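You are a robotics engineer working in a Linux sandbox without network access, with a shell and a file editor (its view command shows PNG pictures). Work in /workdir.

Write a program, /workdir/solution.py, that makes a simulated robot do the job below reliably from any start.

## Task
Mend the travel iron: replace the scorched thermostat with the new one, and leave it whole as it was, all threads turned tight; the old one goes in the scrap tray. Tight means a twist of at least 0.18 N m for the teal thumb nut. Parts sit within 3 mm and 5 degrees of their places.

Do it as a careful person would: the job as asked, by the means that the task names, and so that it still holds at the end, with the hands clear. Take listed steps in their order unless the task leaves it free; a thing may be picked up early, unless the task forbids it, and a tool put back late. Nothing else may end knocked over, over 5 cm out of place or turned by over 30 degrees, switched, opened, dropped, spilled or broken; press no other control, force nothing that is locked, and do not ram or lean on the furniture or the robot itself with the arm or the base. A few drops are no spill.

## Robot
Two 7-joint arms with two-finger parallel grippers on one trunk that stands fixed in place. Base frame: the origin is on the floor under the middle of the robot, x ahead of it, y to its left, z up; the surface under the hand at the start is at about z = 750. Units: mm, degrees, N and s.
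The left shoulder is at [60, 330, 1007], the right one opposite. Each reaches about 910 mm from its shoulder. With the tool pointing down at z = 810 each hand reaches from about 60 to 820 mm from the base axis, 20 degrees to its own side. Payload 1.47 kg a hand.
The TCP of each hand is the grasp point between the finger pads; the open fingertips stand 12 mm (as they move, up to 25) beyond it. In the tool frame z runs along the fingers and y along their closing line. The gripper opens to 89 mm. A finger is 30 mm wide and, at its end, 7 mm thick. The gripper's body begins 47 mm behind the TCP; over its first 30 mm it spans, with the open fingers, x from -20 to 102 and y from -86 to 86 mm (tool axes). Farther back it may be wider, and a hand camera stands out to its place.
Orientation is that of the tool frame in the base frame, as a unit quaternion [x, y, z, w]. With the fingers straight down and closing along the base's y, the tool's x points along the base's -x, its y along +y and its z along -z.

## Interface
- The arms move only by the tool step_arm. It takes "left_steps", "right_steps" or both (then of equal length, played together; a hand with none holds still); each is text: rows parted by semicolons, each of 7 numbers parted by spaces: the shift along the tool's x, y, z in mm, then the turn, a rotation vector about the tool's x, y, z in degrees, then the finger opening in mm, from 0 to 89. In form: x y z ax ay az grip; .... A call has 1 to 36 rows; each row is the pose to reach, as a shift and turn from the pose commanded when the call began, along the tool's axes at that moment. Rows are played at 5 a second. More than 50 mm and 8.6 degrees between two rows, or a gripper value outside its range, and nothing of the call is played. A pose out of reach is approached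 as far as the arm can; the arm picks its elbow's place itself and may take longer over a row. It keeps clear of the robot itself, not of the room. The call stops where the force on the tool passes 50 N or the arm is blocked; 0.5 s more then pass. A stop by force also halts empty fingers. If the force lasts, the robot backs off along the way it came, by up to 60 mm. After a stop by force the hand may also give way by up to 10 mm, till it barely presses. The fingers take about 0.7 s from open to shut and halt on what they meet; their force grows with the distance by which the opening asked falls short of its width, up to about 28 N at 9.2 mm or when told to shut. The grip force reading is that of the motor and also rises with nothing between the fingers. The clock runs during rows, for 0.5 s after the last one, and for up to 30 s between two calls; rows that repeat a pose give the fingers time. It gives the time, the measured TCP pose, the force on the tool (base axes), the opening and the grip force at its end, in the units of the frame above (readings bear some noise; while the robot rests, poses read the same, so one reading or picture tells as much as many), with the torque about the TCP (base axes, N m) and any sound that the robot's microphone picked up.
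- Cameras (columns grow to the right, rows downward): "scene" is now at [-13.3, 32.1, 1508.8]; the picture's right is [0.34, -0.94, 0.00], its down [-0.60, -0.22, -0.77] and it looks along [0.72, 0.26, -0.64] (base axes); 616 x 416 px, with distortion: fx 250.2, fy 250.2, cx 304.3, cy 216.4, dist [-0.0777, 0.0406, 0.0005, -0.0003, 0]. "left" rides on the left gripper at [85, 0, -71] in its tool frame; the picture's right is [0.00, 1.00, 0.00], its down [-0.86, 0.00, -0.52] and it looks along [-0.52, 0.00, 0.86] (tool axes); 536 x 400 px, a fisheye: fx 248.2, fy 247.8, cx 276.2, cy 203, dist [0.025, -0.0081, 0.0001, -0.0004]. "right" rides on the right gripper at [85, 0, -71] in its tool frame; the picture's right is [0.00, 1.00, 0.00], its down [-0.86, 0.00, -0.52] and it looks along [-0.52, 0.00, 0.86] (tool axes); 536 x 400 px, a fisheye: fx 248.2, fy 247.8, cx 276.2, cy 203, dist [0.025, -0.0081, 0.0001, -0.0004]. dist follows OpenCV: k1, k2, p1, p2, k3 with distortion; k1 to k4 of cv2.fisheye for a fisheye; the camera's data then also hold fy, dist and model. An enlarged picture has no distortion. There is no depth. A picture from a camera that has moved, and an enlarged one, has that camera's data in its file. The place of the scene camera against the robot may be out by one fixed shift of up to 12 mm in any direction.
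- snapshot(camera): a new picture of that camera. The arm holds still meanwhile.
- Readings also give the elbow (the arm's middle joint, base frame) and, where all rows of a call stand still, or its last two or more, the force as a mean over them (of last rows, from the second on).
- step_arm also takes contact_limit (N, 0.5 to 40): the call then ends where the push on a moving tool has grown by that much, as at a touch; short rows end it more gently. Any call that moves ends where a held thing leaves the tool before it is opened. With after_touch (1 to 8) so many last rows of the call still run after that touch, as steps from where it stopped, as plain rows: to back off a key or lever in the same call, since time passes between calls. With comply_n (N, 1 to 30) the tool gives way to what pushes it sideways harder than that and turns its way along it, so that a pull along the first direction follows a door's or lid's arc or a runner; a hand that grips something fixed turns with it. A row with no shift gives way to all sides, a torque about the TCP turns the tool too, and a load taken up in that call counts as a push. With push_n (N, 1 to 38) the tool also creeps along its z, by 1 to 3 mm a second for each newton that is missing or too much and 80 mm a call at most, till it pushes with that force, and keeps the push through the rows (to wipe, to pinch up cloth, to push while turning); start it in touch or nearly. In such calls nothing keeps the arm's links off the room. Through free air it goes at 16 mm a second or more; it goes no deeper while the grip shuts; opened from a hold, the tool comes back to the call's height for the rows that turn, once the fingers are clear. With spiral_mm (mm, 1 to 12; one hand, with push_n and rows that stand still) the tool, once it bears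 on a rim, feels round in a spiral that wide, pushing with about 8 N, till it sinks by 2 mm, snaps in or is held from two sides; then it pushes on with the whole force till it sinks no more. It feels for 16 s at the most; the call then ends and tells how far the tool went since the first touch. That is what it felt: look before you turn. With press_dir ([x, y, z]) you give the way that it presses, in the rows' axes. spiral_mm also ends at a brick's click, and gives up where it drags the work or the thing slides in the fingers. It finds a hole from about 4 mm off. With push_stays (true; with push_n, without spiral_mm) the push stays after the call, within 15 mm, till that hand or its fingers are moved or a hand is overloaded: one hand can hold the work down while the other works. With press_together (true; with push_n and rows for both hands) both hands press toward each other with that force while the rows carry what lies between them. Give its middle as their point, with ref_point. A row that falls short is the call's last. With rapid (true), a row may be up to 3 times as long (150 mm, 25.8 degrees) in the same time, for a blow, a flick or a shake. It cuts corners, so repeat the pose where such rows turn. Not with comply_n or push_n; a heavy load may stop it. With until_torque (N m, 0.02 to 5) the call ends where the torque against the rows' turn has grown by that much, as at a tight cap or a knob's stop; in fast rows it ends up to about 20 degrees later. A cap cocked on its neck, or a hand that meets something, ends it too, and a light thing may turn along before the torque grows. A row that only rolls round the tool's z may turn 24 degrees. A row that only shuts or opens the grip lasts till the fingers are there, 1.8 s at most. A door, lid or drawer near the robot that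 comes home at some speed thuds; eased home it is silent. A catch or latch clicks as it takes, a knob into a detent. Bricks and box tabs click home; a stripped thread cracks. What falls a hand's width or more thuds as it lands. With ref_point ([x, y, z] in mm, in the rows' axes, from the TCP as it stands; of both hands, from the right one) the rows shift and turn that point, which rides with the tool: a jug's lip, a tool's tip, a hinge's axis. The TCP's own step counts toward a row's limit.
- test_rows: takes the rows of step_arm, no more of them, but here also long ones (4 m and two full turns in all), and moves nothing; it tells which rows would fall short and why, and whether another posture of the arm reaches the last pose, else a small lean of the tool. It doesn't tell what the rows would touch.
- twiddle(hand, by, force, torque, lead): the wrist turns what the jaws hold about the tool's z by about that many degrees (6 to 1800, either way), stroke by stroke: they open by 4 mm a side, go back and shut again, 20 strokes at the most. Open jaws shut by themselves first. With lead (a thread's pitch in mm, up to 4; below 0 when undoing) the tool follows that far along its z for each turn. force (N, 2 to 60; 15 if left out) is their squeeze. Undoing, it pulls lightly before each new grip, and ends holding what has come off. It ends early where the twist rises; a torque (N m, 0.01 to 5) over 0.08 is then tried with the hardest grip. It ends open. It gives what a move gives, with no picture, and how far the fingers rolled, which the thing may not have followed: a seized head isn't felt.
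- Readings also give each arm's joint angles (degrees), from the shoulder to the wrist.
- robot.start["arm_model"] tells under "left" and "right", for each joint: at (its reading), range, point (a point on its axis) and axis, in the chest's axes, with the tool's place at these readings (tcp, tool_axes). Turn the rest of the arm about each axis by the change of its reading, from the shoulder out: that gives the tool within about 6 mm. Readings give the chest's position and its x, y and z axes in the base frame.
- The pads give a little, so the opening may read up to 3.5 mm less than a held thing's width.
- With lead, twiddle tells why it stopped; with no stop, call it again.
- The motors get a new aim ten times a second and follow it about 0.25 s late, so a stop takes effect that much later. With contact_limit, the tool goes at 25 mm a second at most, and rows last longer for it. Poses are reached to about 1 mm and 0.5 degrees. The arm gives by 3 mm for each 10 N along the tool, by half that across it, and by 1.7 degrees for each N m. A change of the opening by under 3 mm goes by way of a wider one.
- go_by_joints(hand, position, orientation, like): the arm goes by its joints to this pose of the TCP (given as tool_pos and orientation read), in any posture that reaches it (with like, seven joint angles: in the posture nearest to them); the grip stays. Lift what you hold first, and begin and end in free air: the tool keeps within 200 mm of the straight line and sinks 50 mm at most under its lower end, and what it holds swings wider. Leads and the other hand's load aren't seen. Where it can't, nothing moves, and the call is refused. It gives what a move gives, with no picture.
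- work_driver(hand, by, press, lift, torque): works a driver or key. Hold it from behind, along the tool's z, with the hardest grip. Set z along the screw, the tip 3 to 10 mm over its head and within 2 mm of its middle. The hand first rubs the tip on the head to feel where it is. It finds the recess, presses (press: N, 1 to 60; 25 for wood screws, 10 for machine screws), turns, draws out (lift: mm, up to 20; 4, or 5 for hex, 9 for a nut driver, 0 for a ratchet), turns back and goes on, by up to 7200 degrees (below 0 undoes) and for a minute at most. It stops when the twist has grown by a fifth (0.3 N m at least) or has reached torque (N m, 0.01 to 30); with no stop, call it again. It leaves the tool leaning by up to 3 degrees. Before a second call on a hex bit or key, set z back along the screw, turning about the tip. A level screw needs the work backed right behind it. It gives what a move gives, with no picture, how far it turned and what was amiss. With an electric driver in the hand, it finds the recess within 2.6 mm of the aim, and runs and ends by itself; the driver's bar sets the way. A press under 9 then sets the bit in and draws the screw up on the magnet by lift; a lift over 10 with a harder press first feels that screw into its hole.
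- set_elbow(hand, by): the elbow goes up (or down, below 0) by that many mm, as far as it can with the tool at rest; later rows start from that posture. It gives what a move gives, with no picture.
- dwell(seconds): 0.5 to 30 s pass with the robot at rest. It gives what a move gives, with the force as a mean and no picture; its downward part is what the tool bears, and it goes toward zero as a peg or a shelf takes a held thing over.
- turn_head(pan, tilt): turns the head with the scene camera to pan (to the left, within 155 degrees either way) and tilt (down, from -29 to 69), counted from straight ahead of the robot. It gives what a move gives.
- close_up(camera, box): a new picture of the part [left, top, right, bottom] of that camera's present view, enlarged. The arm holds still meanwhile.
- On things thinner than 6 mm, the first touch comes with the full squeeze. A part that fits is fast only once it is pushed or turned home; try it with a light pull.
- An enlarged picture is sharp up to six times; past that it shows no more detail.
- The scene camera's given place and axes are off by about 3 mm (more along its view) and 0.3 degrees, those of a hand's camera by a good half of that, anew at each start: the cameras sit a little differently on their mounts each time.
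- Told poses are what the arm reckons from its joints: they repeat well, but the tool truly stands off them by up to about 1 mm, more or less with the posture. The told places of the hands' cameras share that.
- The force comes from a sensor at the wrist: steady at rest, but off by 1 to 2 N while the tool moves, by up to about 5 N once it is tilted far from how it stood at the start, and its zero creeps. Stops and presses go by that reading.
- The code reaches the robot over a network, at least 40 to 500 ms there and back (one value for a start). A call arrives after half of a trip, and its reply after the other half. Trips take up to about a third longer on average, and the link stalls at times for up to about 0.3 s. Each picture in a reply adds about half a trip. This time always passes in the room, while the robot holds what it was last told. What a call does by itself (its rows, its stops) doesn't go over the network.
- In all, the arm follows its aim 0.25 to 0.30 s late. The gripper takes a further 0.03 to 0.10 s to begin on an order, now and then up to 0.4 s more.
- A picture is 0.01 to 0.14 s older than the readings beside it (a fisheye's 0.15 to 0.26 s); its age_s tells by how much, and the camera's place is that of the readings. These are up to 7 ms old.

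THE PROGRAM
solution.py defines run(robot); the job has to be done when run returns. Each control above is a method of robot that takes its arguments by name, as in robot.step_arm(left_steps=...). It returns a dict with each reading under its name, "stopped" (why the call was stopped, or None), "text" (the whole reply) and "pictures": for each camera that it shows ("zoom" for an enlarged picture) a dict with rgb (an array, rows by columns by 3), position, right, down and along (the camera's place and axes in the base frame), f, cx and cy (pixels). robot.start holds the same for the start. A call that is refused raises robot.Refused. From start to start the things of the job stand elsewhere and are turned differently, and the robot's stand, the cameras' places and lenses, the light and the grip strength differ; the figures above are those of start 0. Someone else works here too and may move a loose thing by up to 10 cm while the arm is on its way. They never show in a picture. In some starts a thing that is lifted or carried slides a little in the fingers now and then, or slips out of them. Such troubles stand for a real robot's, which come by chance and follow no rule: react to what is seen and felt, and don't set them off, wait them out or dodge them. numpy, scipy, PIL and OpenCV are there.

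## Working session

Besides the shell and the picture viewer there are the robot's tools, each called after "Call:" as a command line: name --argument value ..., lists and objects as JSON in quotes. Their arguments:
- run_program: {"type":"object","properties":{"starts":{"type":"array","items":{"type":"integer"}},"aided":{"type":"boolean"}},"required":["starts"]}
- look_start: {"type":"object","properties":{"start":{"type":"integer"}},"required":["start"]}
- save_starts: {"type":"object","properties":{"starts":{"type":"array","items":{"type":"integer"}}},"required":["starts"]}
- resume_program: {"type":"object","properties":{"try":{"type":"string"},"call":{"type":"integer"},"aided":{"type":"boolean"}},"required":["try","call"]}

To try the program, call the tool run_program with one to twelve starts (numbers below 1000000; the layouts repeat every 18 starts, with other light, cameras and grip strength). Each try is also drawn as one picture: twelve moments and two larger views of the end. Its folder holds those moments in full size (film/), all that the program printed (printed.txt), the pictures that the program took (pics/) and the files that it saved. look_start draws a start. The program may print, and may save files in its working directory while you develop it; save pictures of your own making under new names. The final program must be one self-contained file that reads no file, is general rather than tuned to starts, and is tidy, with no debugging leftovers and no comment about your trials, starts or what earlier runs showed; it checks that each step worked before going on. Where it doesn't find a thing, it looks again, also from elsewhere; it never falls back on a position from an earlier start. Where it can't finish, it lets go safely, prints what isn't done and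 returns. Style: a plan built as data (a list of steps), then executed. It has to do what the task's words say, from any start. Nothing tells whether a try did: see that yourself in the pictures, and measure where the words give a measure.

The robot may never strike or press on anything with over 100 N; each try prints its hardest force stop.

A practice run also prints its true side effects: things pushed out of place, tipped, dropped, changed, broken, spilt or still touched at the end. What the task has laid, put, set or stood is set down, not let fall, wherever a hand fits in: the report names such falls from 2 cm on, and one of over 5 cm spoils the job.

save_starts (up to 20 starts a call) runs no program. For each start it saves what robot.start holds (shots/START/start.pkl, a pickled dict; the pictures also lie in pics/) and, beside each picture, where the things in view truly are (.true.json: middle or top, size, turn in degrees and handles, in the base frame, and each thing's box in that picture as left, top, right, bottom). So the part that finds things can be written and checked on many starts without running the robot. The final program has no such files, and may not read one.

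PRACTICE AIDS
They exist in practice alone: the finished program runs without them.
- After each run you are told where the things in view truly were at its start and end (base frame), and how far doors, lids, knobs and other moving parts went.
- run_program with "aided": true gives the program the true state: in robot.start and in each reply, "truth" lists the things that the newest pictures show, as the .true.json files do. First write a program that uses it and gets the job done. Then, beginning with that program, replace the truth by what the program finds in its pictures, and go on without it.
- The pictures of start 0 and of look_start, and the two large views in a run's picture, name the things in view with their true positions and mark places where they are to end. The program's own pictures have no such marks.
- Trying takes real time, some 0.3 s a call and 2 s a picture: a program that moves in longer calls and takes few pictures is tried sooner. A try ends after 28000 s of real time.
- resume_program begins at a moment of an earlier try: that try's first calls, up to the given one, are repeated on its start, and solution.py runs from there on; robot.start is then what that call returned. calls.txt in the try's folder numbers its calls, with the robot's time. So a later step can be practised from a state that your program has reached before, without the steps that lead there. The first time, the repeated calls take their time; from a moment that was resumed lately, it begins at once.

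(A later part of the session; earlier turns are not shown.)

```bash
cd /workdir && sed -i 's/^def align(sights, sigma, span):$/def align(*a, **k):/; s/x, q = _align(sights, sigma, span)/x, q = _align(*a, **k)/' dev/trace.py && grep -n "align" dev/trace.py && python build.py dev && cat src/a_geom.py src/b_shapes.py
```

```text
58:_align = align
59:def align(*a, **k):
60:    x, q = _align(*a, **k)
"""Mend the travel iron: swap the scorched thermostat for the new one.

The job is the list of steps in PLAN.  Things are located by fitting their
shapes to the edges in enlarged pictures, and each step checks its result.
Units are mm, degrees and N; a pose is a 4 x 4 matrix.
"""
import collections
import contextlib
import copy
import functools
import itertools
from dataclasses import dataclass, field, replace

import cv2
import numpy as np
from scipy.ndimage import maximum_filter1d
from scipy.spatial import ConvexHull
from scipy.spatial.transform import Rotation


class Trouble(Exception):
    """The job can't go on."""


class Mishap(Exception):
    """A move did not work out; it is worth looking again and trying anew."""


# ---------------------------------------------------------------- poses

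def shift(x=0.0, y=0.0, z=0.0):
    pose = np.eye(4)
    pose[:3, 3] = x, y, z
    return pose


def turn(x=0.0, y=0.0, z=0.0):
    """The pose of a rotation vector."""
    pose = np.eye(4)
    pose[:3, :3] = cv2.Rodrigues(np.radians([x, y, z]))[0]
    return pose


def nudge(six):
    return shift(*six[:3]) @ turn(*six[3:])


def six_of(pose):
    """The shift and the rotation vector of a pose."""
    return np.r_[pose[:3, 3], Rotation.from_matrix(pose[:3, :3]).as_rotvec(degrees=True)]


def inv(pose):
    return np.linalg.inv(pose)


def apply(pose, points):
    return np.asarray(points, float) @ pose[:3, :3].T + pose[:3, 3]


def norm(vectors):
    return np.linalg.norm(vectors, axis=-1)


def unit(vector):
    return np.asarray(vector) / norm(vector)


def angle(a, b):
    return np.degrees(np.arctan2(norm(np.cross(a, b)), np.dot(a, b)))


def lean_of(tool):
    return angle(tool[:3, 2], -UP)


def heading(vector):
    return np.degrees(np.arctan2(vector[1], vector[0]))


def wrap(degrees, period=360.0):
    return (degrees + period / 2) % period - period / 2


def swing(a, b):
    """The least turn that takes direction a to direction b."""
    axis = np.cross(a, b)
    if norm(axis) < 1e-9:
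        axis = np.cross(a, np.roll(a, 1) * (1, -1, 1))
    return turn(*unit(axis) * angle(a, b))


def about(point, motion):
    """The same turn, about a point."""
    return shift(*point) @ motion @ shift(*-np.asarray(point, float))


def raised(pose, by):
    return shift(z=by) @ pose


def backed(tool, by):
    """A tool pose, drawn back along its fingers."""
    return tool @ shift(z=-by)


UP = np.array([0.0, 0.0, 1.0])
DOWNWARD = np.diag([-1.0, 1.0, -1.0, 1.0])  # fingers down, closing along y


# ---------------------------------------------------------------- shapes

def oval(a, b=None, x=0.0, y=0.0, power=2.0, sides=24):
    """Outline of a circle, an ellipse or (power over 2) a squarish ellipse."""
    t = np.arange(sides) * 2 * np.pi / sides
    unit = np.c_[np.cos(t), np.sin(t)].round(9)
    return np.sign(unit) * np.abs(unit) ** (2 / power) * (a, b or a) + (x, y)


def oblong(a, b, x=0.0, y=0.0, corner=0.0):
    """Outline of a rectangle with half sides a and b."""
    points = []
    for k, (sx, sy) in enumerate([(1, 1), (-1, 1), (-1, -1), (1, -1)]):
        for t in np.radians(90 * k + np.array([0, 30, 60, 90] if corner else [0])):
            points.append((x + sx * (a - corner) + corner * np.cos(t),
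                           y + sy * (b - corner) + corner * np.sin(t)))
    return np.array(points)


def boat(xs, half_widths):
    """Outline that is symmetric about the x axis."""
    side = np.c_[xs, half_widths]
    return np.r_[side, side[::-1] * (1, -1)]


def level(outline, *heights):
    return np.vstack([np.c_[outline, np.full(len(outline), z)] for z in heights])


def block(xs, ys, zs):
    return np.array(list(itertools.product(xs, ys, zs)), float)


class Shape:
    """Convex solids and the marks on them, with points sampled along all edges."""

    def __init__(self, solids, marks=(), spacing=2.0):
        self.solids, self.marks = list(solids), list(marks)
        self.corners = np.vstack(self.solids)
        self.middle = (self.corners.min(0) + self.corners.max(0)) / 2
        self.radius = norm(self.corners - self.middle).max()
        self.grain = max(0.04 * self.radius, 1.2)  # the step in which it is searched for
        edges, planes = [], []
        for solid in self.solids:
            hull = ConvexHull(solid)
            planes.append(np.unique(hull.equations.round(5), axis=0))
            for face, neighbours in enumerate(hull.neighbors):
                for k, other in enumerate(neighbours):
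                    n, m = hull.equations[[face, other], :3]
                    if face < other and n @ m < 0.99999:
                        edges.append((*solid[np.delete(hull.simplices[face], k)], n, m))
        for mark in self.marks:
            edges += [(a, b, UP, -UP) for a, b in zip(mark, np.roll(mark, 1, 0))]
        self.planes = np.vstack(planes)
        self.first_planes = np.cumsum([0] + [len(p) for p in planes[:-1]])
        a, b, n, m = np.array(edges).transpose(1, 0, 2)
        lengths = norm(b - a)
        counts = np.ceil(lengths / spacing).astype(int)
        edge = np.repeat(np.arange(len(a)), counts)
        part = np.concatenate([(np.arange(c) + 0.5) / c for c in counts])
        self.points = a[edge] + (b - a)[edge] * part[:, None]
        self.tangents = ((b - a) / lengths[:, None])[edge]
        self.normals = np.stack([n[edge], m[edge]])
        self.weights = (lengths / counts / spacing)[edge]
        skin = np.r_[self.corners, self.points]
        self.skin = skin[np.unique((skin / 6).round(), axis=0, return_index=True)[1]]

    def cover(self):
        """Points all over the surface."""
        points = [self.corners]
        for solid in self.solids:
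            for triangle in solid[ConvexHull(solid).simplices]:
                steps = int(np.ptp(triangle, axis=0).max() / 12) + 1
                shares = [(i, j, steps - i - j) for i in range(steps + 1) for j in range(steps + 1 - i)]
                points.append(shares @ triangle / steps)
        points = np.vstack(points)
        return points[np.unique((points / (12, 12, 4)).round(), axis=0, return_index=True)[1]]

    def depth(self, points):
        """How far each point lies inside (below 0: at least that far outside)."""
        beyond = points @ self.planes[:, :3].T + self.planes[:, 3]
        return -np.maximum.reduceat(beyond, self.first_planes, axis=1).min(1)

    def hides(self, eye, points, margin):
        """Whether the shape, grown by margin, lies between the eye and each point."""
        start = self.planes[:, :3] @ eye + self.planes[:, 3] - margin
        rate = (points - eye) @ self.planes[:, :3].T + 1e-12
        crossing = -start / rate
        enter = np.maximum.reduceat(np.where(rate < 0, crossing, 0), self.first_planes, axis=1)
        leave = np.minimum.reduceat(np.where(rate > 0, crossing, 1), self.first_planes, axis=1)
        return (enter < np.minimum(leave, 1)).any(1)

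    def outline(self, eye):
        """Indices of the edge points that the eye sees as outline or mark."""
        facing = (self.normals * (eye - self.points)).sum(2) > 0
        index = np.flatnonzero(facing[0] != facing[1])
        return index[~self.hides(eye, self.points[index], -0.05)]


def gap(a, pose_a, b, pose_b):
    """About how far two shapes are apart (below 0: how deep in each other)."""
    b_in_a = inv(pose_a) @ pose_b
    least = -a.depth(apply(b_in_a, [b.middle]))[0] - b.radius
    if least > 30:
        return least
    return -max(a.depth(apply(b_in_a, b.skin)).max(), b.depth(apply(inv(b_in_a), a.skin)).max())


def apart(shape, pose_a, pose_b):
    """How far a shape's corners move from one pose to the other, at most."""
    return norm(apply(pose_a, shape.corners) - apply(pose_b, shape.corners)).max()


def joined(*placed, spacing=2.5):
    """One shape made of (shape, pose) pairs."""
    return Shape([apply(pose, s) for shape, pose in placed for s in shape.solids],
                 [apply(pose, m) for shape, pose in placed for m in shape.marks], spacing)


# ---------------------------------------------------------------- the things
# The iron's frame lies on the table under the soleplate's middle, x toward the nose.
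# A part's frame lies in its underside, on the axis of its stud or spindle.

def iron_outline(rear, nose, half_widths, corner=1.5):
    xs = [rear, rear + corner, -60, -35, -10, 15, 40, 62, nose - 3, nose]
    return boat(xs, [half_widths[0] - corner, *half_widths, 1])


def pin(x, foot, top, point):
    return np.r_[level(oval(3, x=x, sides=12), foot, top - point),
                 level(oval(1.7, x=x, sides=12), top)]


def hole(radius, x, z):
    return level(oval(radius, x=x, sides=16), z)


def plate_shape():
    buttons = [level(oval(5.7, x=x, y=side * y, sides=16), 7.7, 12.9)
               for x, y in [(50.6, 31.7), (-51.5, 52.9), (-96.9, 20.2)] for side in (1, -1)]
    screws = [level(oval(3.8, x=x, y=y, sides=12), 8.2) for x, y in oblong(108.3, 57.2, 3)]
    return Shape([level(oblong(119.5, 67.8, 3), 0, 7.7), *buttons], screws, 3.0)


def soleplate_shape():
    sole = iron_outline(-89.6, 89.5, [41.5, 44.8, 45.3, 42.2, 36.6, 28.2, 19.0, 5.1])
    heater = iron_outline(-80.6, 73.6, [33.2, 35.5, 36.0, 32.8, 26.8, 18.2, 8.2, 3.7], 2.5)
    return Shape([level(sole, 8, 13.1), level(heater, 13.1, 20), level(oblong(21.1, 15.4, -22), 20, 25.8),
                  pin(30, 20, 119, 1.5), pin(-72, 20, 59.6, 3)])


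def thermostat_shape():
    body = np.r_[level(oblong(17, 11, corner=1.2), 0.5, 19.7), level(oblong(16.3, 10.3), 0, 20.4)]
    return Shape([body, pin(0, 20.4, 39.1, 3)], [level(oblong(3.1, 8.1, x), 20.7) for x in (11, -11)], 1.5)


def skirt_shape():
    hem = iron_outline(-88.8, 88.2, [40.8, 44.2, 44.6, 41.5, 35.7, 27.4, 17.9, 5.2])
    waist = iron_outline(-87.4, 80.8, [25.1, 26.4, 26.7, 24.6, 21.0, 15.7, 9.0, 2.7])
    deck = (waist + (10, 0)) * (0.9885, 0.966) - (10, 0)
    return Shape([np.r_[level(hem, 0, 14.7), level(waist, 21.6)], np.r_[level(waist, 21.6, 34.3), level(deck, 35.2)]],
                 [hole(3.4, 30, 35.2), hole(3.9, -22, 35.2), hole(3.4, -72, 35.2)])


def wheel_shape():
    return Shape([level(oval(18.1, sides=32), 0, 14)], [hole(3.5, 0, 14), hole(3.5, 0, 0)], 1.5)


def tank_shape():
    wall = boat([-24.9, -23.9, -21.9, 0, 15, 30, 45.1, 47.6], [19.4, 21.2, 21.9, 17.3, 13.4, 8.9, 3.4, 0.8])
    lid = boat([-22.1, -21.1, -20.5, 0, 15, 30, 42.2, 44.7], [18.0, 18.4, 19.1, 14.4, 10.6, 6.1, 1.7, 0.2])
    return Shape([np.r_[level(wall, 0, 26.4), level(lid, 31.9)]], [hole(3.6, 0, 31.9), hole(3.6, 0, 0)], 1.5)


def handle_shape():
    boss = np.r_[level(oval(18.1, 15.3, power=2.3), 32), level(oval(17.5, 14.8, power=2.3), 56.7),
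                 level(oval(15.2, 12.5, power=2.3), 60)]
    leg = np.r_[level(oval(14.2, 16.0, -102.2, power=2.3), 0), level(oval(13.1, 15.2, -102.3, power=2.3), 49.2),
                level(oval(9.8, 12.1, -101.1, power=2.3), 60)]
    bar = np.roll(level(oblong(12.5, 8.4, 0, 51.5, corner=5.9), -98, -6), 1, axis=1)
    return Shape([boss, leg, bar], [hole(3.4, 0, 60), level(oblong(29.2, 7, -54.9), 60.5)])


def nut_shape():
    return Shape([np.r_[level(oval(13.65), 0, 15.9), level(oval(12.1), 17.4)]], [hole(3.2, 0, 0)], 1.5)


def tray_shape():
    return Shape([np.r_[level(oblong(53.1, 37.7, corner=7.6), 0),
                        level(oblong(54.5, 39.6, corner=9.2), 4.5, 23.6)]], spacing=3.0)


def tray_walls():
    return Shape([level(oblong(1.5, 40, x), 0, 25) for x in (53.5, -53.5)]
                 + [level(oblong(55, 1.5, 0, y), 0, 25) for y in (38.5, -38.5)], spacing=5.0)


# Ranges of redness, blueness and lightness (logarithms), against the table's wood.
WOOD = (-0.12, 0.14), (-0.3, 0.15), (-0.9, 0.6)
TEAL = (-3.0, -0.45), (0.15, 1.0), (-1.5, 0.5)
BLUE = (-0.65, -0.24), (0.2, 0.8), (-0.5, 0.8)
WHITE = (-0.24, 0.03), (0.15, 0.7), (-0.3, 1.2)
GREY = (-0.3, -0.03), (0.2, 0.8), (-1.5, -0.2)
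BROWN = (0.04, 0.4), (-0.3, 0.35), (-2.0, -0.45)
RED = (0.42, 3.0), (-0.3, 0.7), (-2.0, 0.2)
ANY_COLOUR = (-9, 9), (-9, 9), (-9, 9)


@dataclass(eq=False)
class Grip:
    pose: np.ndarray  # of the tool, in the part's frame
    width: float
    exact: bool = True  # good for fitting the part into the iron


@dataclass(eq=False)
class Rest:
    """A way in which a thing can lie on the table."""
    attitude: np.ndarray
    grips: list
    onward: np.ndarray = None  # if it lies wrong: the attitude to turn it to next


@dataclass(eq=False)
class Thing:
    name: str
    shape: Shape
    colour: tuple
    period: int = 360  # it looks the same after this turn; 0 if it is round
    rests: tuple = (Rest(np.eye(4), []),)  # the upright one first
    seat: np.ndarray = field(default_factory=shift)  # its pose in the iron
    lift: float = 0.0  # how far over its seat it is clear of the pins
    parking: tuple = None  # where it best waits, in the iron's frame
    walls: Shape = None  # if it is hollow
    reversible: bool = False  # it is the same upside down

    def yaws(self, attitude, step):
        """The turns about the vertical that make it look different in this attitude."""
        return range(0, (self.period or 1) if abs(attitude[2, 2]) > 0.9 else 360, step)

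    def rest_at(self, pose):
        """The nearest way of lying, and the pose that looks the same and suits it best."""
        flips = [about(self.shape.middle, turn(x=by)) for by in (0, 180 * self.reversible)]
        twins = [pose @ flip @ turn(z=yaw) for flip in flips for yaw in range(0, 360, self.period or 2)]
        return max(itertools.product(self.rests, twins), key=lambda r: round(r[0].attitude[2, :3] @ r[1][2, :3], 6))


def fingertip(opening):
    """How far the fingertips stand beyond the TCP."""
    return np.sqrt(55 ** 2 - (opening / 2 - 9) ** 2) - 30.3


def upright(x, z, width, step=180, slant=0):
    return Rest(turn(y=slant), [Grip(shift(x, 0, z) @ turn(z=yaw) @ DOWNWARD, width) for yaw in range(0, 360, step)])


def toppled(held, down, onward=-UP, slant=0):
    """Lying with one side down, to be turned till another is.

    The pads take the held points, and keep clear of the table before and after the turn.
    """
    sides = np.array([unit(down), unit(onward)])
    axis = unit(np.cross(*sides))
    low, high = (held @ axis).min(), (held @ axis).max()
    grips = []
    for lean, closing in itertools.product((-30, -15, 0, 15, 30, 35, 55, 60), (axis, -axis)):
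        along = apply(turn(*axis * lean), sides[0])
        tool = np.eye(4)
        tool[:3, :3] = np.c_[np.cross(closing, along), closing, along]
        beyond = fingertip(high - low) * (sides @ along) + 15 * abs(sides @ tool[:3, 0]) + 1.5
        tool[:3, 3] = np.linalg.solve([*sides, axis], [*(held @ sides.T).max(0) - beyond, (low + high) / 2])
        grips.append(Grip(tool, high - low))
    return Rest(swing(sides[0], -UP), grips, turn(y=slant) @ swing(sides[1], -UP))


def thermostat_rests():
    grips = [Grip(shift(z=8.3 + abs(lean) / 8) @ turn(z=yaw) @ turn(y=lean) @ shift(z=24.7) @ DOWNWARD,
                  34 if yaw % 180 else 22, exact=lean == yaw % 180 == 0)
             for yaw in (0, 90, 180, 270) for lean in (0, 15, -15, 30, -30, 45, -45)]
    body = level(oblong(17, 11), 0, 20)
    return Rest(np.eye(4), grips), toppled(body, (0, 1, 0)), toppled(body, (1, 0, 0))


def wheel_rests():
    return upright(0, 27, 33, 30), toppled(level(oval(18, 16.5), 0, 14), (1, 0, 0))


def tank_rests():
    body, left, right = tank_shape().corners, (1, 4, 0), (1, -4, 0)
    return (upright(-12, 32, 43.2), toppled(body, left), toppled(body, right),
            toppled(body, (-1, 0, 0)), toppled(body, UP, left))


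def handle_rests():
    leg, left, right = block([-116, -88.5], [-5.5, 5.5], [3.5, 32]), (0, 1, 0.06), (0, -1, 0.06)
    return (upright(-52, 64, 25, slant=17), toppled(leg, left, slant=17),
            toppled(leg, right, slant=17), toppled(leg, UP, left))


def nut_rests():
    body = level(oval(13.4), 0, 17.4)
    return upright(0, 27, 26.7, 30), toppled(body, (1, 0, 0)), toppled(body, UP, (1, 0, 0))


PLATE = Thing("iron's stand", plate_shape(), GREY)
TRAY = Thing("scrap tray", tray_shape(), RED, 180, walls=tray_walls())
SOLE = Thing("soleplate", soleplate_shape(), GREY)
OLD = Thing("scorched thermostat", thermostat_shape(), BROWN, 180, thermostat_rests(), shift(-22, 0, 20), 55)
NEW = Thing("new thermostat", OLD.shape, WHITE, 180, OLD.rests, OLD.seat, OLD.lift)
SKIRT = Thing("skirt", skirt_shape(), TEAL, 360, (upright(-14, 45, 54.3),), shift(0, 0, 13), 116, (260, 115, 0))
WHEEL = Thing("heat wheel", wheel_shape(), GREY, 0, wheel_rests(), shift(-22, 0, 48), 40, (195, 0, 0), reversible=True)
TANK = Thing("water tank", tank_shape(), BLUE, 360, tank_rests(), shift(30, 0, 48), 83, (300, -5, 0))
HANDLE = Thing("handle", handle_shape(), WHITE, 360, handle_rests(), shift(30, 0, 48), 52, (470, 120, 0))
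NUT = Thing("thumb nut", nut_shape(), TEAL, 0, nut_rests(), shift(30, 0, 108), 28, (400, 35, 0))
LOOSE = TRAY, SKIRT, HANDLE, TANK, WHEEL, NUT, OLD, NEW
TRAY_FLOOR = 4.0
STUD = (30, 0, 119)  # its tip, in the iron's frame
```

```bash
cd /workdir && cat src/c_vision.py src/d_arm.py
```

```text
# ---------------------------------------------------------------- pictures

class Camera:
    """Takes enlarged pictures, and keeps how the table's wood looks in the widest of them."""

    def __init__(self, robot, name):
        self.robot, self.name = robot, name
        self.lens = robot.start["pictures"][name]
        self.wood, self.wood_seen = np.array([0.1, -0.35, 4.7]), 0.0

    def box(self, pose, points, margin):
        """The part of the whole picture that holds these points, with margin degrees to spare."""
        lens = self.lens
        x, y, z = apply(inv(pose), points).T
        off_axis = np.hypot(x, y) + 1e-9
        if lens["model"] == "fisheye":
            radius = np.arctan2(off_axis, z)
        else:
            radius = np.minimum(off_axis / np.maximum(z, 1), 1.5)
        radius *= 1 + lens["dist"][0] * radius ** 2 + lens["dist"][1] * radius ** 4
        pixels = lens["f"] * (np.array([x, y]) * radius / off_axis).T + (lens["cx"], lens["cy"])
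        size = np.array(lens["rgb"].shape[1::-1])
        half = np.clip(np.ptp(pixels, axis=0) / 2 + lens["f"] * np.radians(margin), size / 12, size / 2)
        middle = np.clip((pixels.min(0) + pixels.max(0)) / 2, half, size - half)
        return [int(v) for v in np.r_[middle - half, middle + half]]

    def view(self, pose, points, margin):
        picture = self.robot.close_up(camera=self.name, box=self.box(pose, points, margin))["pictures"]["zoom"]
        view = View(picture, pose)
        redness, blueness, lightness = np.moveaxis(view.hues, 2, 0)
        wooden = (abs(redness - 0.15) < 0.3) & (blueness < -0.2) & (lightness > np.percentile(lightness, 75) - 0.9)
        if wooden.sum() / view.f ** 2 > 1.2 * self.wood_seen:
            self.wood, self.wood_seen = np.median(view.hues[wooden], axis=0), wooden.sum() / view.f ** 2
        view.hues -= self.wood
        return view


class View:
    """An enlarged picture, its camera's pose and the (shape, pose) pairs in its way."""

    def __init__(self, picture, camera):
        self.f = picture["f"]
        self.centre = np.array([picture["cx"], picture["cy"]])
        self.size = np.array(picture["rgb"].shape[1::-1])
        self.camera = camera
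        self.blockers = []
        self.blind = np.zeros(self.size[::-1], np.uint8)  # where edges do not count
        r, g, b = np.moveaxis(cv2.GaussianBlur(picture["rgb"].astype(np.float32), (0, 0), 0.9) + 4, 2, 0)
        self.tones = np.dstack([(r + g + b) / 3, 1.5 * (r - g), 1.5 * (g - b)]) * float(124 / np.percentile(g, 75))
        self.hues = np.log(np.dstack([r / g, b / g, g]))

    def behind(self, blockers):
        """The same view with more things in its way."""
        view = copy.copy(self)
        view.blockers = self.blockers + blockers
        return view

    def between_blockers(self):
        """The same view, blind to the edges that its blockers account for."""
        view, blind = copy.copy(self), self.blind.copy()
        for k, (shape, pose) in enumerate(self.blockers):
            view.blockers, seen = self.blockers[:k] + self.blockers[k + 1:], inv(self.camera) @ pose
            index, at, _ = view.contour(shape, seen)
            for pixel, depth in zip(at.astype(int).tolist(), apply(seen, shape.points[index])[:, 2]):
                cv2.circle(blind, pixel, round(1.3 * self.f / max(depth, 30)), 1, -1)
        view.blockers, view.blind = self.blockers, blind
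        return view

    def coloured(self, colour, leeway=0.0):
        low, high = np.transpose(colour)
        return ((self.hues > low - leeway) & (self.hues < high + leeway)).all(2)

    def silhouette(self, shape, pose):
        mask = np.zeros(self.size[::-1], np.uint8)
        for solid in shape.solids:
            corners = self.pixels(inv(self.camera) @ pose, solid).clip(-9999, 9999)
            cv2.fillConvexPoly(mask, cv2.convexHull(corners.round().astype(np.int32)), 1)
        return mask

    def tint(self, thing, pose):
        """The share of a thing's unhidden silhouette that has about its colour; less if it is mostly hidden."""
        rows, columns = 4 * np.array(np.nonzero(self.silhouette(thing.shape, pose)[::4, ::4]))
        nearest = apply(inv(self.camera) @ pose, thing.shape.corners)[:, 2].min()
        free = self.unhidden(self.camera[:3, 3] + nearest * self.rays(np.c_[columns, rows]))
        alike = self.coloured(thing.colour, (0.05, 0.0, 0.5))[rows, columns]
        return alike[free].sum() / max(free.sum(), len(free) / 2, 1)

    def buried(self, shape, pose):
        """The share of a shape's edges that would lie deep in the blockers."""
        return sum((other.depth(apply(inv(at) @ pose, shape.skin)) > 3.5).mean() for other, at in self.blockers)

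    def rays(self, pixels):
        return np.insert((pixels - self.centre) / self.f, 2, 1, axis=-1) @ self.camera[:3, :3].T

    def ground(self, pixels, z):
        """The points at height z that these pixels show."""
        rays = self.rays(pixels)
        return self.camera[:3, 3] + rays * (z - self.camera[2, 3]) / np.minimum(rays[..., 2:], -0.01)

    def pixels(self, seen, points):
        """Pixels of points given in a frame whose pose in the camera's frame is seen."""
        p = apply(seen, points)
        return self.f * p[..., :2] / np.maximum(p[..., 2:], 1) + self.centre

    def inside(self, pixels, border=3):
        return ((pixels >= border) & (pixels < self.size - 1 - border)).all(-1)

    def unhidden(self, points):
        """Which of these points (base frame) no blocker hides."""
        free = np.ones(len(points), bool)
        for shape, pose in self.blockers:
            back = inv(pose)
            free[free] = ~shape.hides(apply(back, self.camera[:3, 3]), apply(back, points[free]), 0.7)
        return free

    def contour(self, shape, seen):
        """The visible edge points of a shape: their indices, pixels and normals."""
        index = shape.outline(inv(seen)[:3, 3])
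        index = index[self.inside(self.pixels(seen, shape.points[index]))]
        columns, rows = self.pixels(seen, shape.points[index]).astype(int).T
        index = index[self.blind[rows, columns] == 0]
        index = index[self.unhidden(apply(self.camera @ seen, shape.points[index]))]
        at = self.pixels(seen, shape.points[index])
        along = self.pixels(seen, shape.points[index] + 0.1 * shape.tangents[index]) - at
        return index, at, along[:, ::-1] * (1, -1) / (norm(along)[:, None] + 1e-9)

    def edges(self, at, normals, span):
        """For each pixel, the offset along its normal and the clarity of the likeliest edge."""
        reach = int(2 * span) + 3
        steps = np.arange(-reach, reach + 1)
        line = at[:, None] + steps[:, None] * normals[:, None]
        aside = normals[:, None, ::-1] * (1, -1)
        profile = sum(sample(self.tones, line + k * aside) for k in (-1.5, 0, 1.5)) / 3
        slope = norm(profile[:, 2:] - profile[:, :-2]) / 2
        before, here, after = slope[:, :-2], slope[:, 1:-1], slope[:, 2:]
        steps = steps[2:-2]
        peaks = here * ((here >= before) & (here > after))
        best = (peaks / (peaks + 12) * np.exp(-0.5 * (steps / span) ** 2)).argmax(1)
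        a, b, c, peak = (v[np.arange(len(at)), best] for v in (before, here, after, peaks))
        offsets = steps[best] + np.clip(0.5 * (c - a) / np.maximum(2 * b - a - c, 1e-6), -1, 1)
        return offsets, np.clip((peak - 1.0) / 3.0, 0, 1)


def sample(image, pixels):
    return cv2.remap(image, pixels.astype(np.float32), None, cv2.INTER_LINEAR,
                     borderMode=cv2.BORDER_REPLICATE)


def align(sights, sigma, span, guess=0.0):
    """Find the numbers x that lay outlines on the edges in the pictures.

    sights(x) lists (view, shape, pose in that camera's frame); x is expected within
    sigma of zero, and the edges within span mm of the guess.  Gives x and the share that fits.
    """
    sigma = np.maximum(sigma, 1e-4)
    x, fitting = np.zeros(len(sigma)) + guess, 0.0
    for width in np.r_[np.geomspace(span, 0.5, 6), 0.5, 0.5]:
        matrix, vector = np.diag(sigma ** -2.0), -x / sigma ** 2
        varied = [sights(x + 0.01 * step) for step in np.eye(len(x))]
        good = total = 0.0
        for k, (view, shape, seen) in enumerate(sights(x)):
            index, at, normals = view.contour(shape, seen)
            if len(index) < 6:
                continue
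            scale = view.f / max(np.median(apply(seen, shape.points[index])[:, 2]), 30)
            offsets, clarity = view.edges(at, normals, max(width * scale, 1.5))
            slopes = np.stack([((view.pixels(v[k][2], shape.points[index]) - at) * normals).sum(1)
                               for v in varied], 1) / 0.01
            trust = clarity / (1 + (offsets / max(0.8 * width * scale, 1.2)) ** 2) ** 2
            weights = shape.weights[index] * trust / max(0.3 * scale, 0.8) ** 2
            matrix = matrix + slopes.T @ (slopes * weights[:, None])
            vector = vector + slopes.T @ (offsets * weights)
            good += shape.weights[index] @ (np.minimum(2 * clarity, 1) * (abs(offsets) < max(0.6 * scale, 1.3)))
            total += shape.weights[index].sum()
        x = x + np.linalg.solve(matrix, vector)
        fitting = good / max(total, 8.0)
    return x, fitting


def fit(views, shape, pose, sigma, span, axes):
    """Refine a pose; sigma is its doubt along and about the given axes (else the base's)."""
    frame = np.eye(4) if axes is None else axes.copy()
    frame[:3, 3] = apply(pose, shape.middle)
    local = inv(frame) @ pose
    cameras = [inv(view.camera) @ frame for view in views]
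    x, fitting = align(lambda x: [(v, shape, c @ nudge(x) @ local) for v, c in zip(views, cameras)],
                       np.array(sigma, float), span)
    return frame @ nudge(x) @ local, fitting


def blobs(view, thing, height, overlap):
    """Where patches of a thing's colour and about its size lie, the likeliest first.

    The view's blockers are left out if more than the overlap of them has that colour.
    """
    mask = view.coloured(thing.colour).astype(np.uint8)
    for other in view.blockers:
        covered = cv2.dilate(view.silhouette(*other), np.ones((5, 5))) > 0
        if mask[covered].sum() >= overlap * covered.sum():
            mask[covered] = 0
    _, _, stats, middles = cv2.connectedComponentsWithStats(cv2.morphologyEx(mask, cv2.MORPH_CLOSE, np.ones((3, 3))))
    points = view.ground(middles[1:], height)
    disc = np.pi * (thing.shape.radius * view.f / norm(points - view.camera[:3, 3])) ** 2
    mismatch = abs(np.log(stats[1:, cv2.CC_STAT_AREA] / (0.3 * disc)))
    return [points[k] for k in np.argsort(mismatch) if mismatch[k] < 2.0]


def matcher(view, shape, point, shifts):
    """A function of a pose near the point: how well its outline lies on edges after each shift."""
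    back = inv(view.camera)
    shrink = min(apply(back, point)[2] / (view.f * shape.grain), 1.0)
    moves = ((view.pixels(back, point + shifts) - view.pixels(back, point)) * shrink).round().astype(int)
    r = abs(moves).max()
    tones = cv2.resize(view.tones, None, fx=shrink, fy=shrink, interpolation=cv2.INTER_AREA)
    down, right = np.gradient(tones, axis=(0, 1))
    slopes = [norm(right * np.cos(t) + down * np.sin(t)) for t in np.arange(12) * np.pi / 12]
    maps = []
    for across, along in zip(slopes, np.roll(slopes, 6, 0)):
        edge = np.maximum(across - 1.5 * along - 1.0, 0)
        maps.append(np.pad(cv2.GaussianBlur(edge / (edge + 5), (0, 0), 0.8), r + 1).astype(np.float32))

    def match(pose):
        index, at, normals = view.contour(shape, back @ pose)
        score = np.zeros((2 * r + 1, 2 * r + 1), np.float32)
        directions = np.round(np.arctan2(normals[:, 1], normals[:, 0]) * 12 / np.pi).astype(int) % 12
        for (u, v), k, weight in zip((at * shrink).astype(int) + 1, directions, shape.weights[index].tolist()):
            score += weight * maps[k][v:v + 2 * r + 1, u:u + 2 * r + 1]
        return score[moves[:, 1] + r, moves[:, 0] + r] / (shape.weights[index].sum() + 15)

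    return match


def search(views, shape, poses, reach, lift=0):
    """Shift each pose by up to reach sideways and lift up or down to where it matches the edges; best first."""
    counts = np.round(np.array([reach, reach, lift]) / shape.grain)
    shifts = shape.grain * block(*[np.arange(-count, count + 1) for count in counts])
    matchers = [matcher(view, shape, apply(poses[0], shape.middle), shifts) for view in views]
    matches = []
    for pose in poses:
        scores = sum(match(pose) for match in matchers)
        matches.append((scores.max(), shift(*shifts[scores.argmax()]) @ pose))
    return [pose for _, pose in sorted(matches, key=lambda match: -match[0])]


def best_fit(views, thing, guesses, sigma, axes=None, near=None, rough=True):
    """Refine the guesses; gives the best pose and how far edges and colour agree with it (0 to 1)."""
    results = []
    for guess, span in itertools.product(guesses, [2.5, 3 + thing.shape.grain] if rough else [2.5]):
        pose, fitting = fit(views, thing.shape, guess, sigma, span, axes)
        tint = np.mean([view.tint(thing, pose) for view in views])
        turned = 0 if near is None else norm(six_of(inv(near) @ pose)[3:])
        results.append((pose, fitting * min(tint / 0.35, 1) - 3 * views[0].buried(thing.shape, pose) - turned / 400))
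    return max(results, key=lambda result: result[1])


def track(view, thing, pose, variants, reach, sigma, axes=None):
    """Fit a thing near a pose; where that agrees badly, also near the variants of that pose."""
    result = best_fit([view], thing, [pose], sigma, axes, pose, rough=False)
    if result[1] > 0.85:
        return result
    return best_fit([view], thing, [pose, *search([view], thing.shape, variants, reach)[:5]], sigma, axes, pose)


# ---------------------------------------------------------------- the arms

MOUNT = shift(85, 0, -71) @ turn(y=-31.2) @ turn(z=90)  # a hand's camera in its tool frame
FINGER = Shape([block([-15.2, 15.2], [0, 7.15], [-30, -0.9]),
                block([-15, 15], [7.15, 10.2], [-30, -18.6])], spacing=1.5)
FLAT = 50  # beyond this lean of the hand, the wrist may turn over


@functools.lru_cache(maxsize=None)
def hand_shape(opening, whole=True, flat=False):
    """Fingers and gripper body; if whole, also the camera and the wrist; if flat, wherever the wrist may be."""
    half, tip = opening / 2, fingertip(opening)
    finger = block([-15, 15], [half, half + 10], [tip - 50, tip])
    links = np.r_[block([-20, 20], [half + 3, half + 20], [tip - 32]),
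                  block([-20, 20], [8, 55 + 0.7 * half], [-50, -77])]
    solids = [block([-20, 34], [-50, 50], [-90, -44]), finger, finger * (1, -1, 1), links, links * (1, -1, 1)]
    if whole:
        solids += [block([20, 105], [-25, 25], [-150, -55]), level(oval(40, 64, sides=12), -150, -77),
                   level(oval(48, sides=12), -290, -150)]
    if flat:
        solids.append(level(oval(125, sides=12), -305, -195))
    return Shape(solids, spacing=8.0)


class Arm:
    """One arm with its gripper and camera."""

    def __init__(self, robot, name):
        self.robot, self.name = robot, name
        self.side = 1 if name == "left" else -1
        self.shoulder = np.array([60, 330 * self.side, 1007])
        self.aside = shift(430, 660 * self.side, 1010) @ turn(z=110 * self.side) @ DOWNWARD
        self.camera = Camera(robot, name)
        self.mount, self.calibrated = MOUNT, False
        self.bias = np.eye(4)  # what its readings lack to agree with the other arm's
        self.load = self.hold = None  # the thing held and its pose in the tool frame
        self.read(robot.start)
        self.aim, self.opening = self.pose, min(self.width, 89)

    def read(self, reply):
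        self.pose = self.bias @ shift(*reply[self.name + "_tool_pos"])
        self.pose[:3, :3] = Rotation.from_quat(reply[self.name + "_orientation"]).as_matrix()
        self.width = reply[self.name + "_width"]
        self.force = np.array(reply[self.name + "_wrist_force"])
        forearm, wrist, hand = reply[self.name + "_joint angles"][4:]
        self.turned_over = abs(forearm) > 75 or wrist < 10
        rolled = self.side * (forearm + hand)
        self.roll = rolled + wrap(self.roll_at(self.pose) - rolled)
        return reply

    def reckon(self, share):
        """Rows count from the commanded pose: move the notion of it toward the reading."""
        error = six_of(inv(self.aim) @ self.pose)
        self.aim = self.aim @ nudge(np.r_[error[:3] * share, error[3:] * (norm(error[3:]) > 0.4)])

    def bearing(self, pose):
        return heading(pose[:3, 3] - self.shoulder)

    def roll_at(self, pose):
        """How far the hand is rolled against the arm in this pose."""
        return wrap(heading((swing(pose[:3, 2], -UP) @ pose)[:3, 0]) - self.bearing(pose))

    def wrist_at(self, pose):
        """About where the wrist's joints stand in this pose: the forearm's twist, the bend and the hand's twist."""
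        reach = apply(pose, (0, 0, -247)) - self.shoulder
        droop = np.degrees(np.arccos(np.clip(1 - self.spare_reach(pose) / 647, 0, 1)))
        forearm = apply(turn(*unit(np.cross(UP, reach)) * droop), reach)
        return (angle(np.cross(forearm, -UP), np.cross(forearm, pose[:3, 2])),
                angle(forearm, pose[:3, 2]), heading(forearm @ pose[:3, :3]))

    def spare_reach(self, pose):
        """How much farther the arm could stretch in this pose."""
        x, y, z = apply(inv(pose), self.shoulder)
        return 647 - np.hypot(np.hypot(x, y) - 76, z + 247)

    def lifted(self, pose, by):
        """The pose raised by that much, or by as much of it as the arm can reach."""
        ups = [raised(pose, height) for height in np.arange(by, 0, -2)]
        return next((up for up in ups if self.spare_reach(up) > -1), pose)

    def raise_elbow(self):
        """Go aside, into the posture that reaches farthest."""
        like = [-self.side * self.bearing(self.aside), 10, 0, 105, 0, 65, self.side * self.roll_at(self.aside)]
        self.read(self.robot.go_by_joints(
            hand=self.name, position=self.aside[:3, 3].tolist(), like=[float(v) for v in like],
            orientation=Rotation.from_matrix(self.aside[:3, :3]).as_quat().tolist()))
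        self.aim = self.bias @ self.aside

    def between(self, start, end, stride):
        """Poses along the straight way, turning the way that the last joint allows."""
        lean = swing(start[:3, 2], end[:3, 2])
        twist = -six_of(inv(lean @ start) @ end)[5]
        roll = self.roll + twist - wrap(self.bearing(end) - self.bearing(start))
        if abs(twist) > 20:
            twist += wrap(roll) - roll
        way, lean = end[:3, 3] - start[:3, 3], six_of(lean)[3:]
        count = int(max(norm(way) / stride, np.hypot(twist, norm(lean)) / 7)) + 1
        return [shift(*way * t) @ about(start[:3, 3], turn(*lean * t)) @ start @ turn(z=-twist * t)
                for t in np.arange(1, count + 1) / count]

    def play(self, poses, **options):
        """Play poses as rows; gives why that stopped early, or None."""
        for first in range(0, len(poses), 20):
            rows = [np.r_[six_of(inv(self.aim) @ pose), self.opening] for pose in poses[first:first + 20]]
            text = "; ".join(" ".join(f"{v:.2f}" for v in row) for row in rows)
            reply = self.read(self.robot.step_arm(**{self.name + "_steps": text}, **options))
            if reply["stopped"] or "out of reach" in reply["text"]:
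                self.reckon(1.0)
                return reply["stopped"] or "out of reach"
            self.aim = self.aim @ nudge(rows[-1][:6])
        return None

    def go(self, *stops, stride):
        legs = zip((self.aim, *stops), stops)
        stopped = self.play([pose for start, end in legs for pose in self.between(start, end, stride)])
        if stopped:
            raise Mishap(f"the {self.name} arm stopped on its way: {stopped}")

    def feel(self, target, limit):
        """Creep toward the target; tells whether it met something."""
        return bool(self.play(self.between(self.aim, target, 4), contact_limit=limit))

    def rest(self):
        self.play([self.aim])
        if norm(self.force) < 5:
            self.reckon(np.clip(norm(self.aim[:3, 3] - self.pose[:3, 3]) - 0.2, 0.2, 1))

    def settle(self, target):
        """Go there as exactly as the arm can."""
        for _ in range(3):
            self.go(target, stride=10)
            self.rest()
            if norm(self.pose[:3, 3] - target[:3, 3]) < 0.7:
                break

    def grip(self, opening):
        self.opening = min(opening, 89)
        self.play([self.aim])

    def twiddle(self, **how):
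        reply = self.read(self.robot.twiddle(hand=self.name, **how))
        self.reckon(1.0)
        self.opening = 0 if reply[self.name + "_grasp_force"] > 5 else self.width
        return reply

    def look(self, points, margin=3):
        """An enlarged picture of these points."""
        self.rest()
        view = self.camera.view(self.pose @ self.mount, points, margin)
        return view.behind([(hand_shape(round(self.width), False), self.pose)])

    def finger_sights(self):
        """Pictures of both fingers at several openings: (view, finger's pose in the tool frame)."""
        sights = []
        for opening in (20, 50, 89):
            self.grip(opening)
            tip = fingertip(self.width)
            view = self.look(apply(self.pose, block([-15, 15], [-55, 55], [tip - 25, tip])), 4)
            view.blockers = [(Shape([block([-16, 16], [-70, 70], [-50, tip - 26])], spacing=50), self.pose)]
            sights += [(view, turn(z=yaw) @ shift(0, self.width / 2, tip)) for yaw in (0, 180)]
        return sights
```

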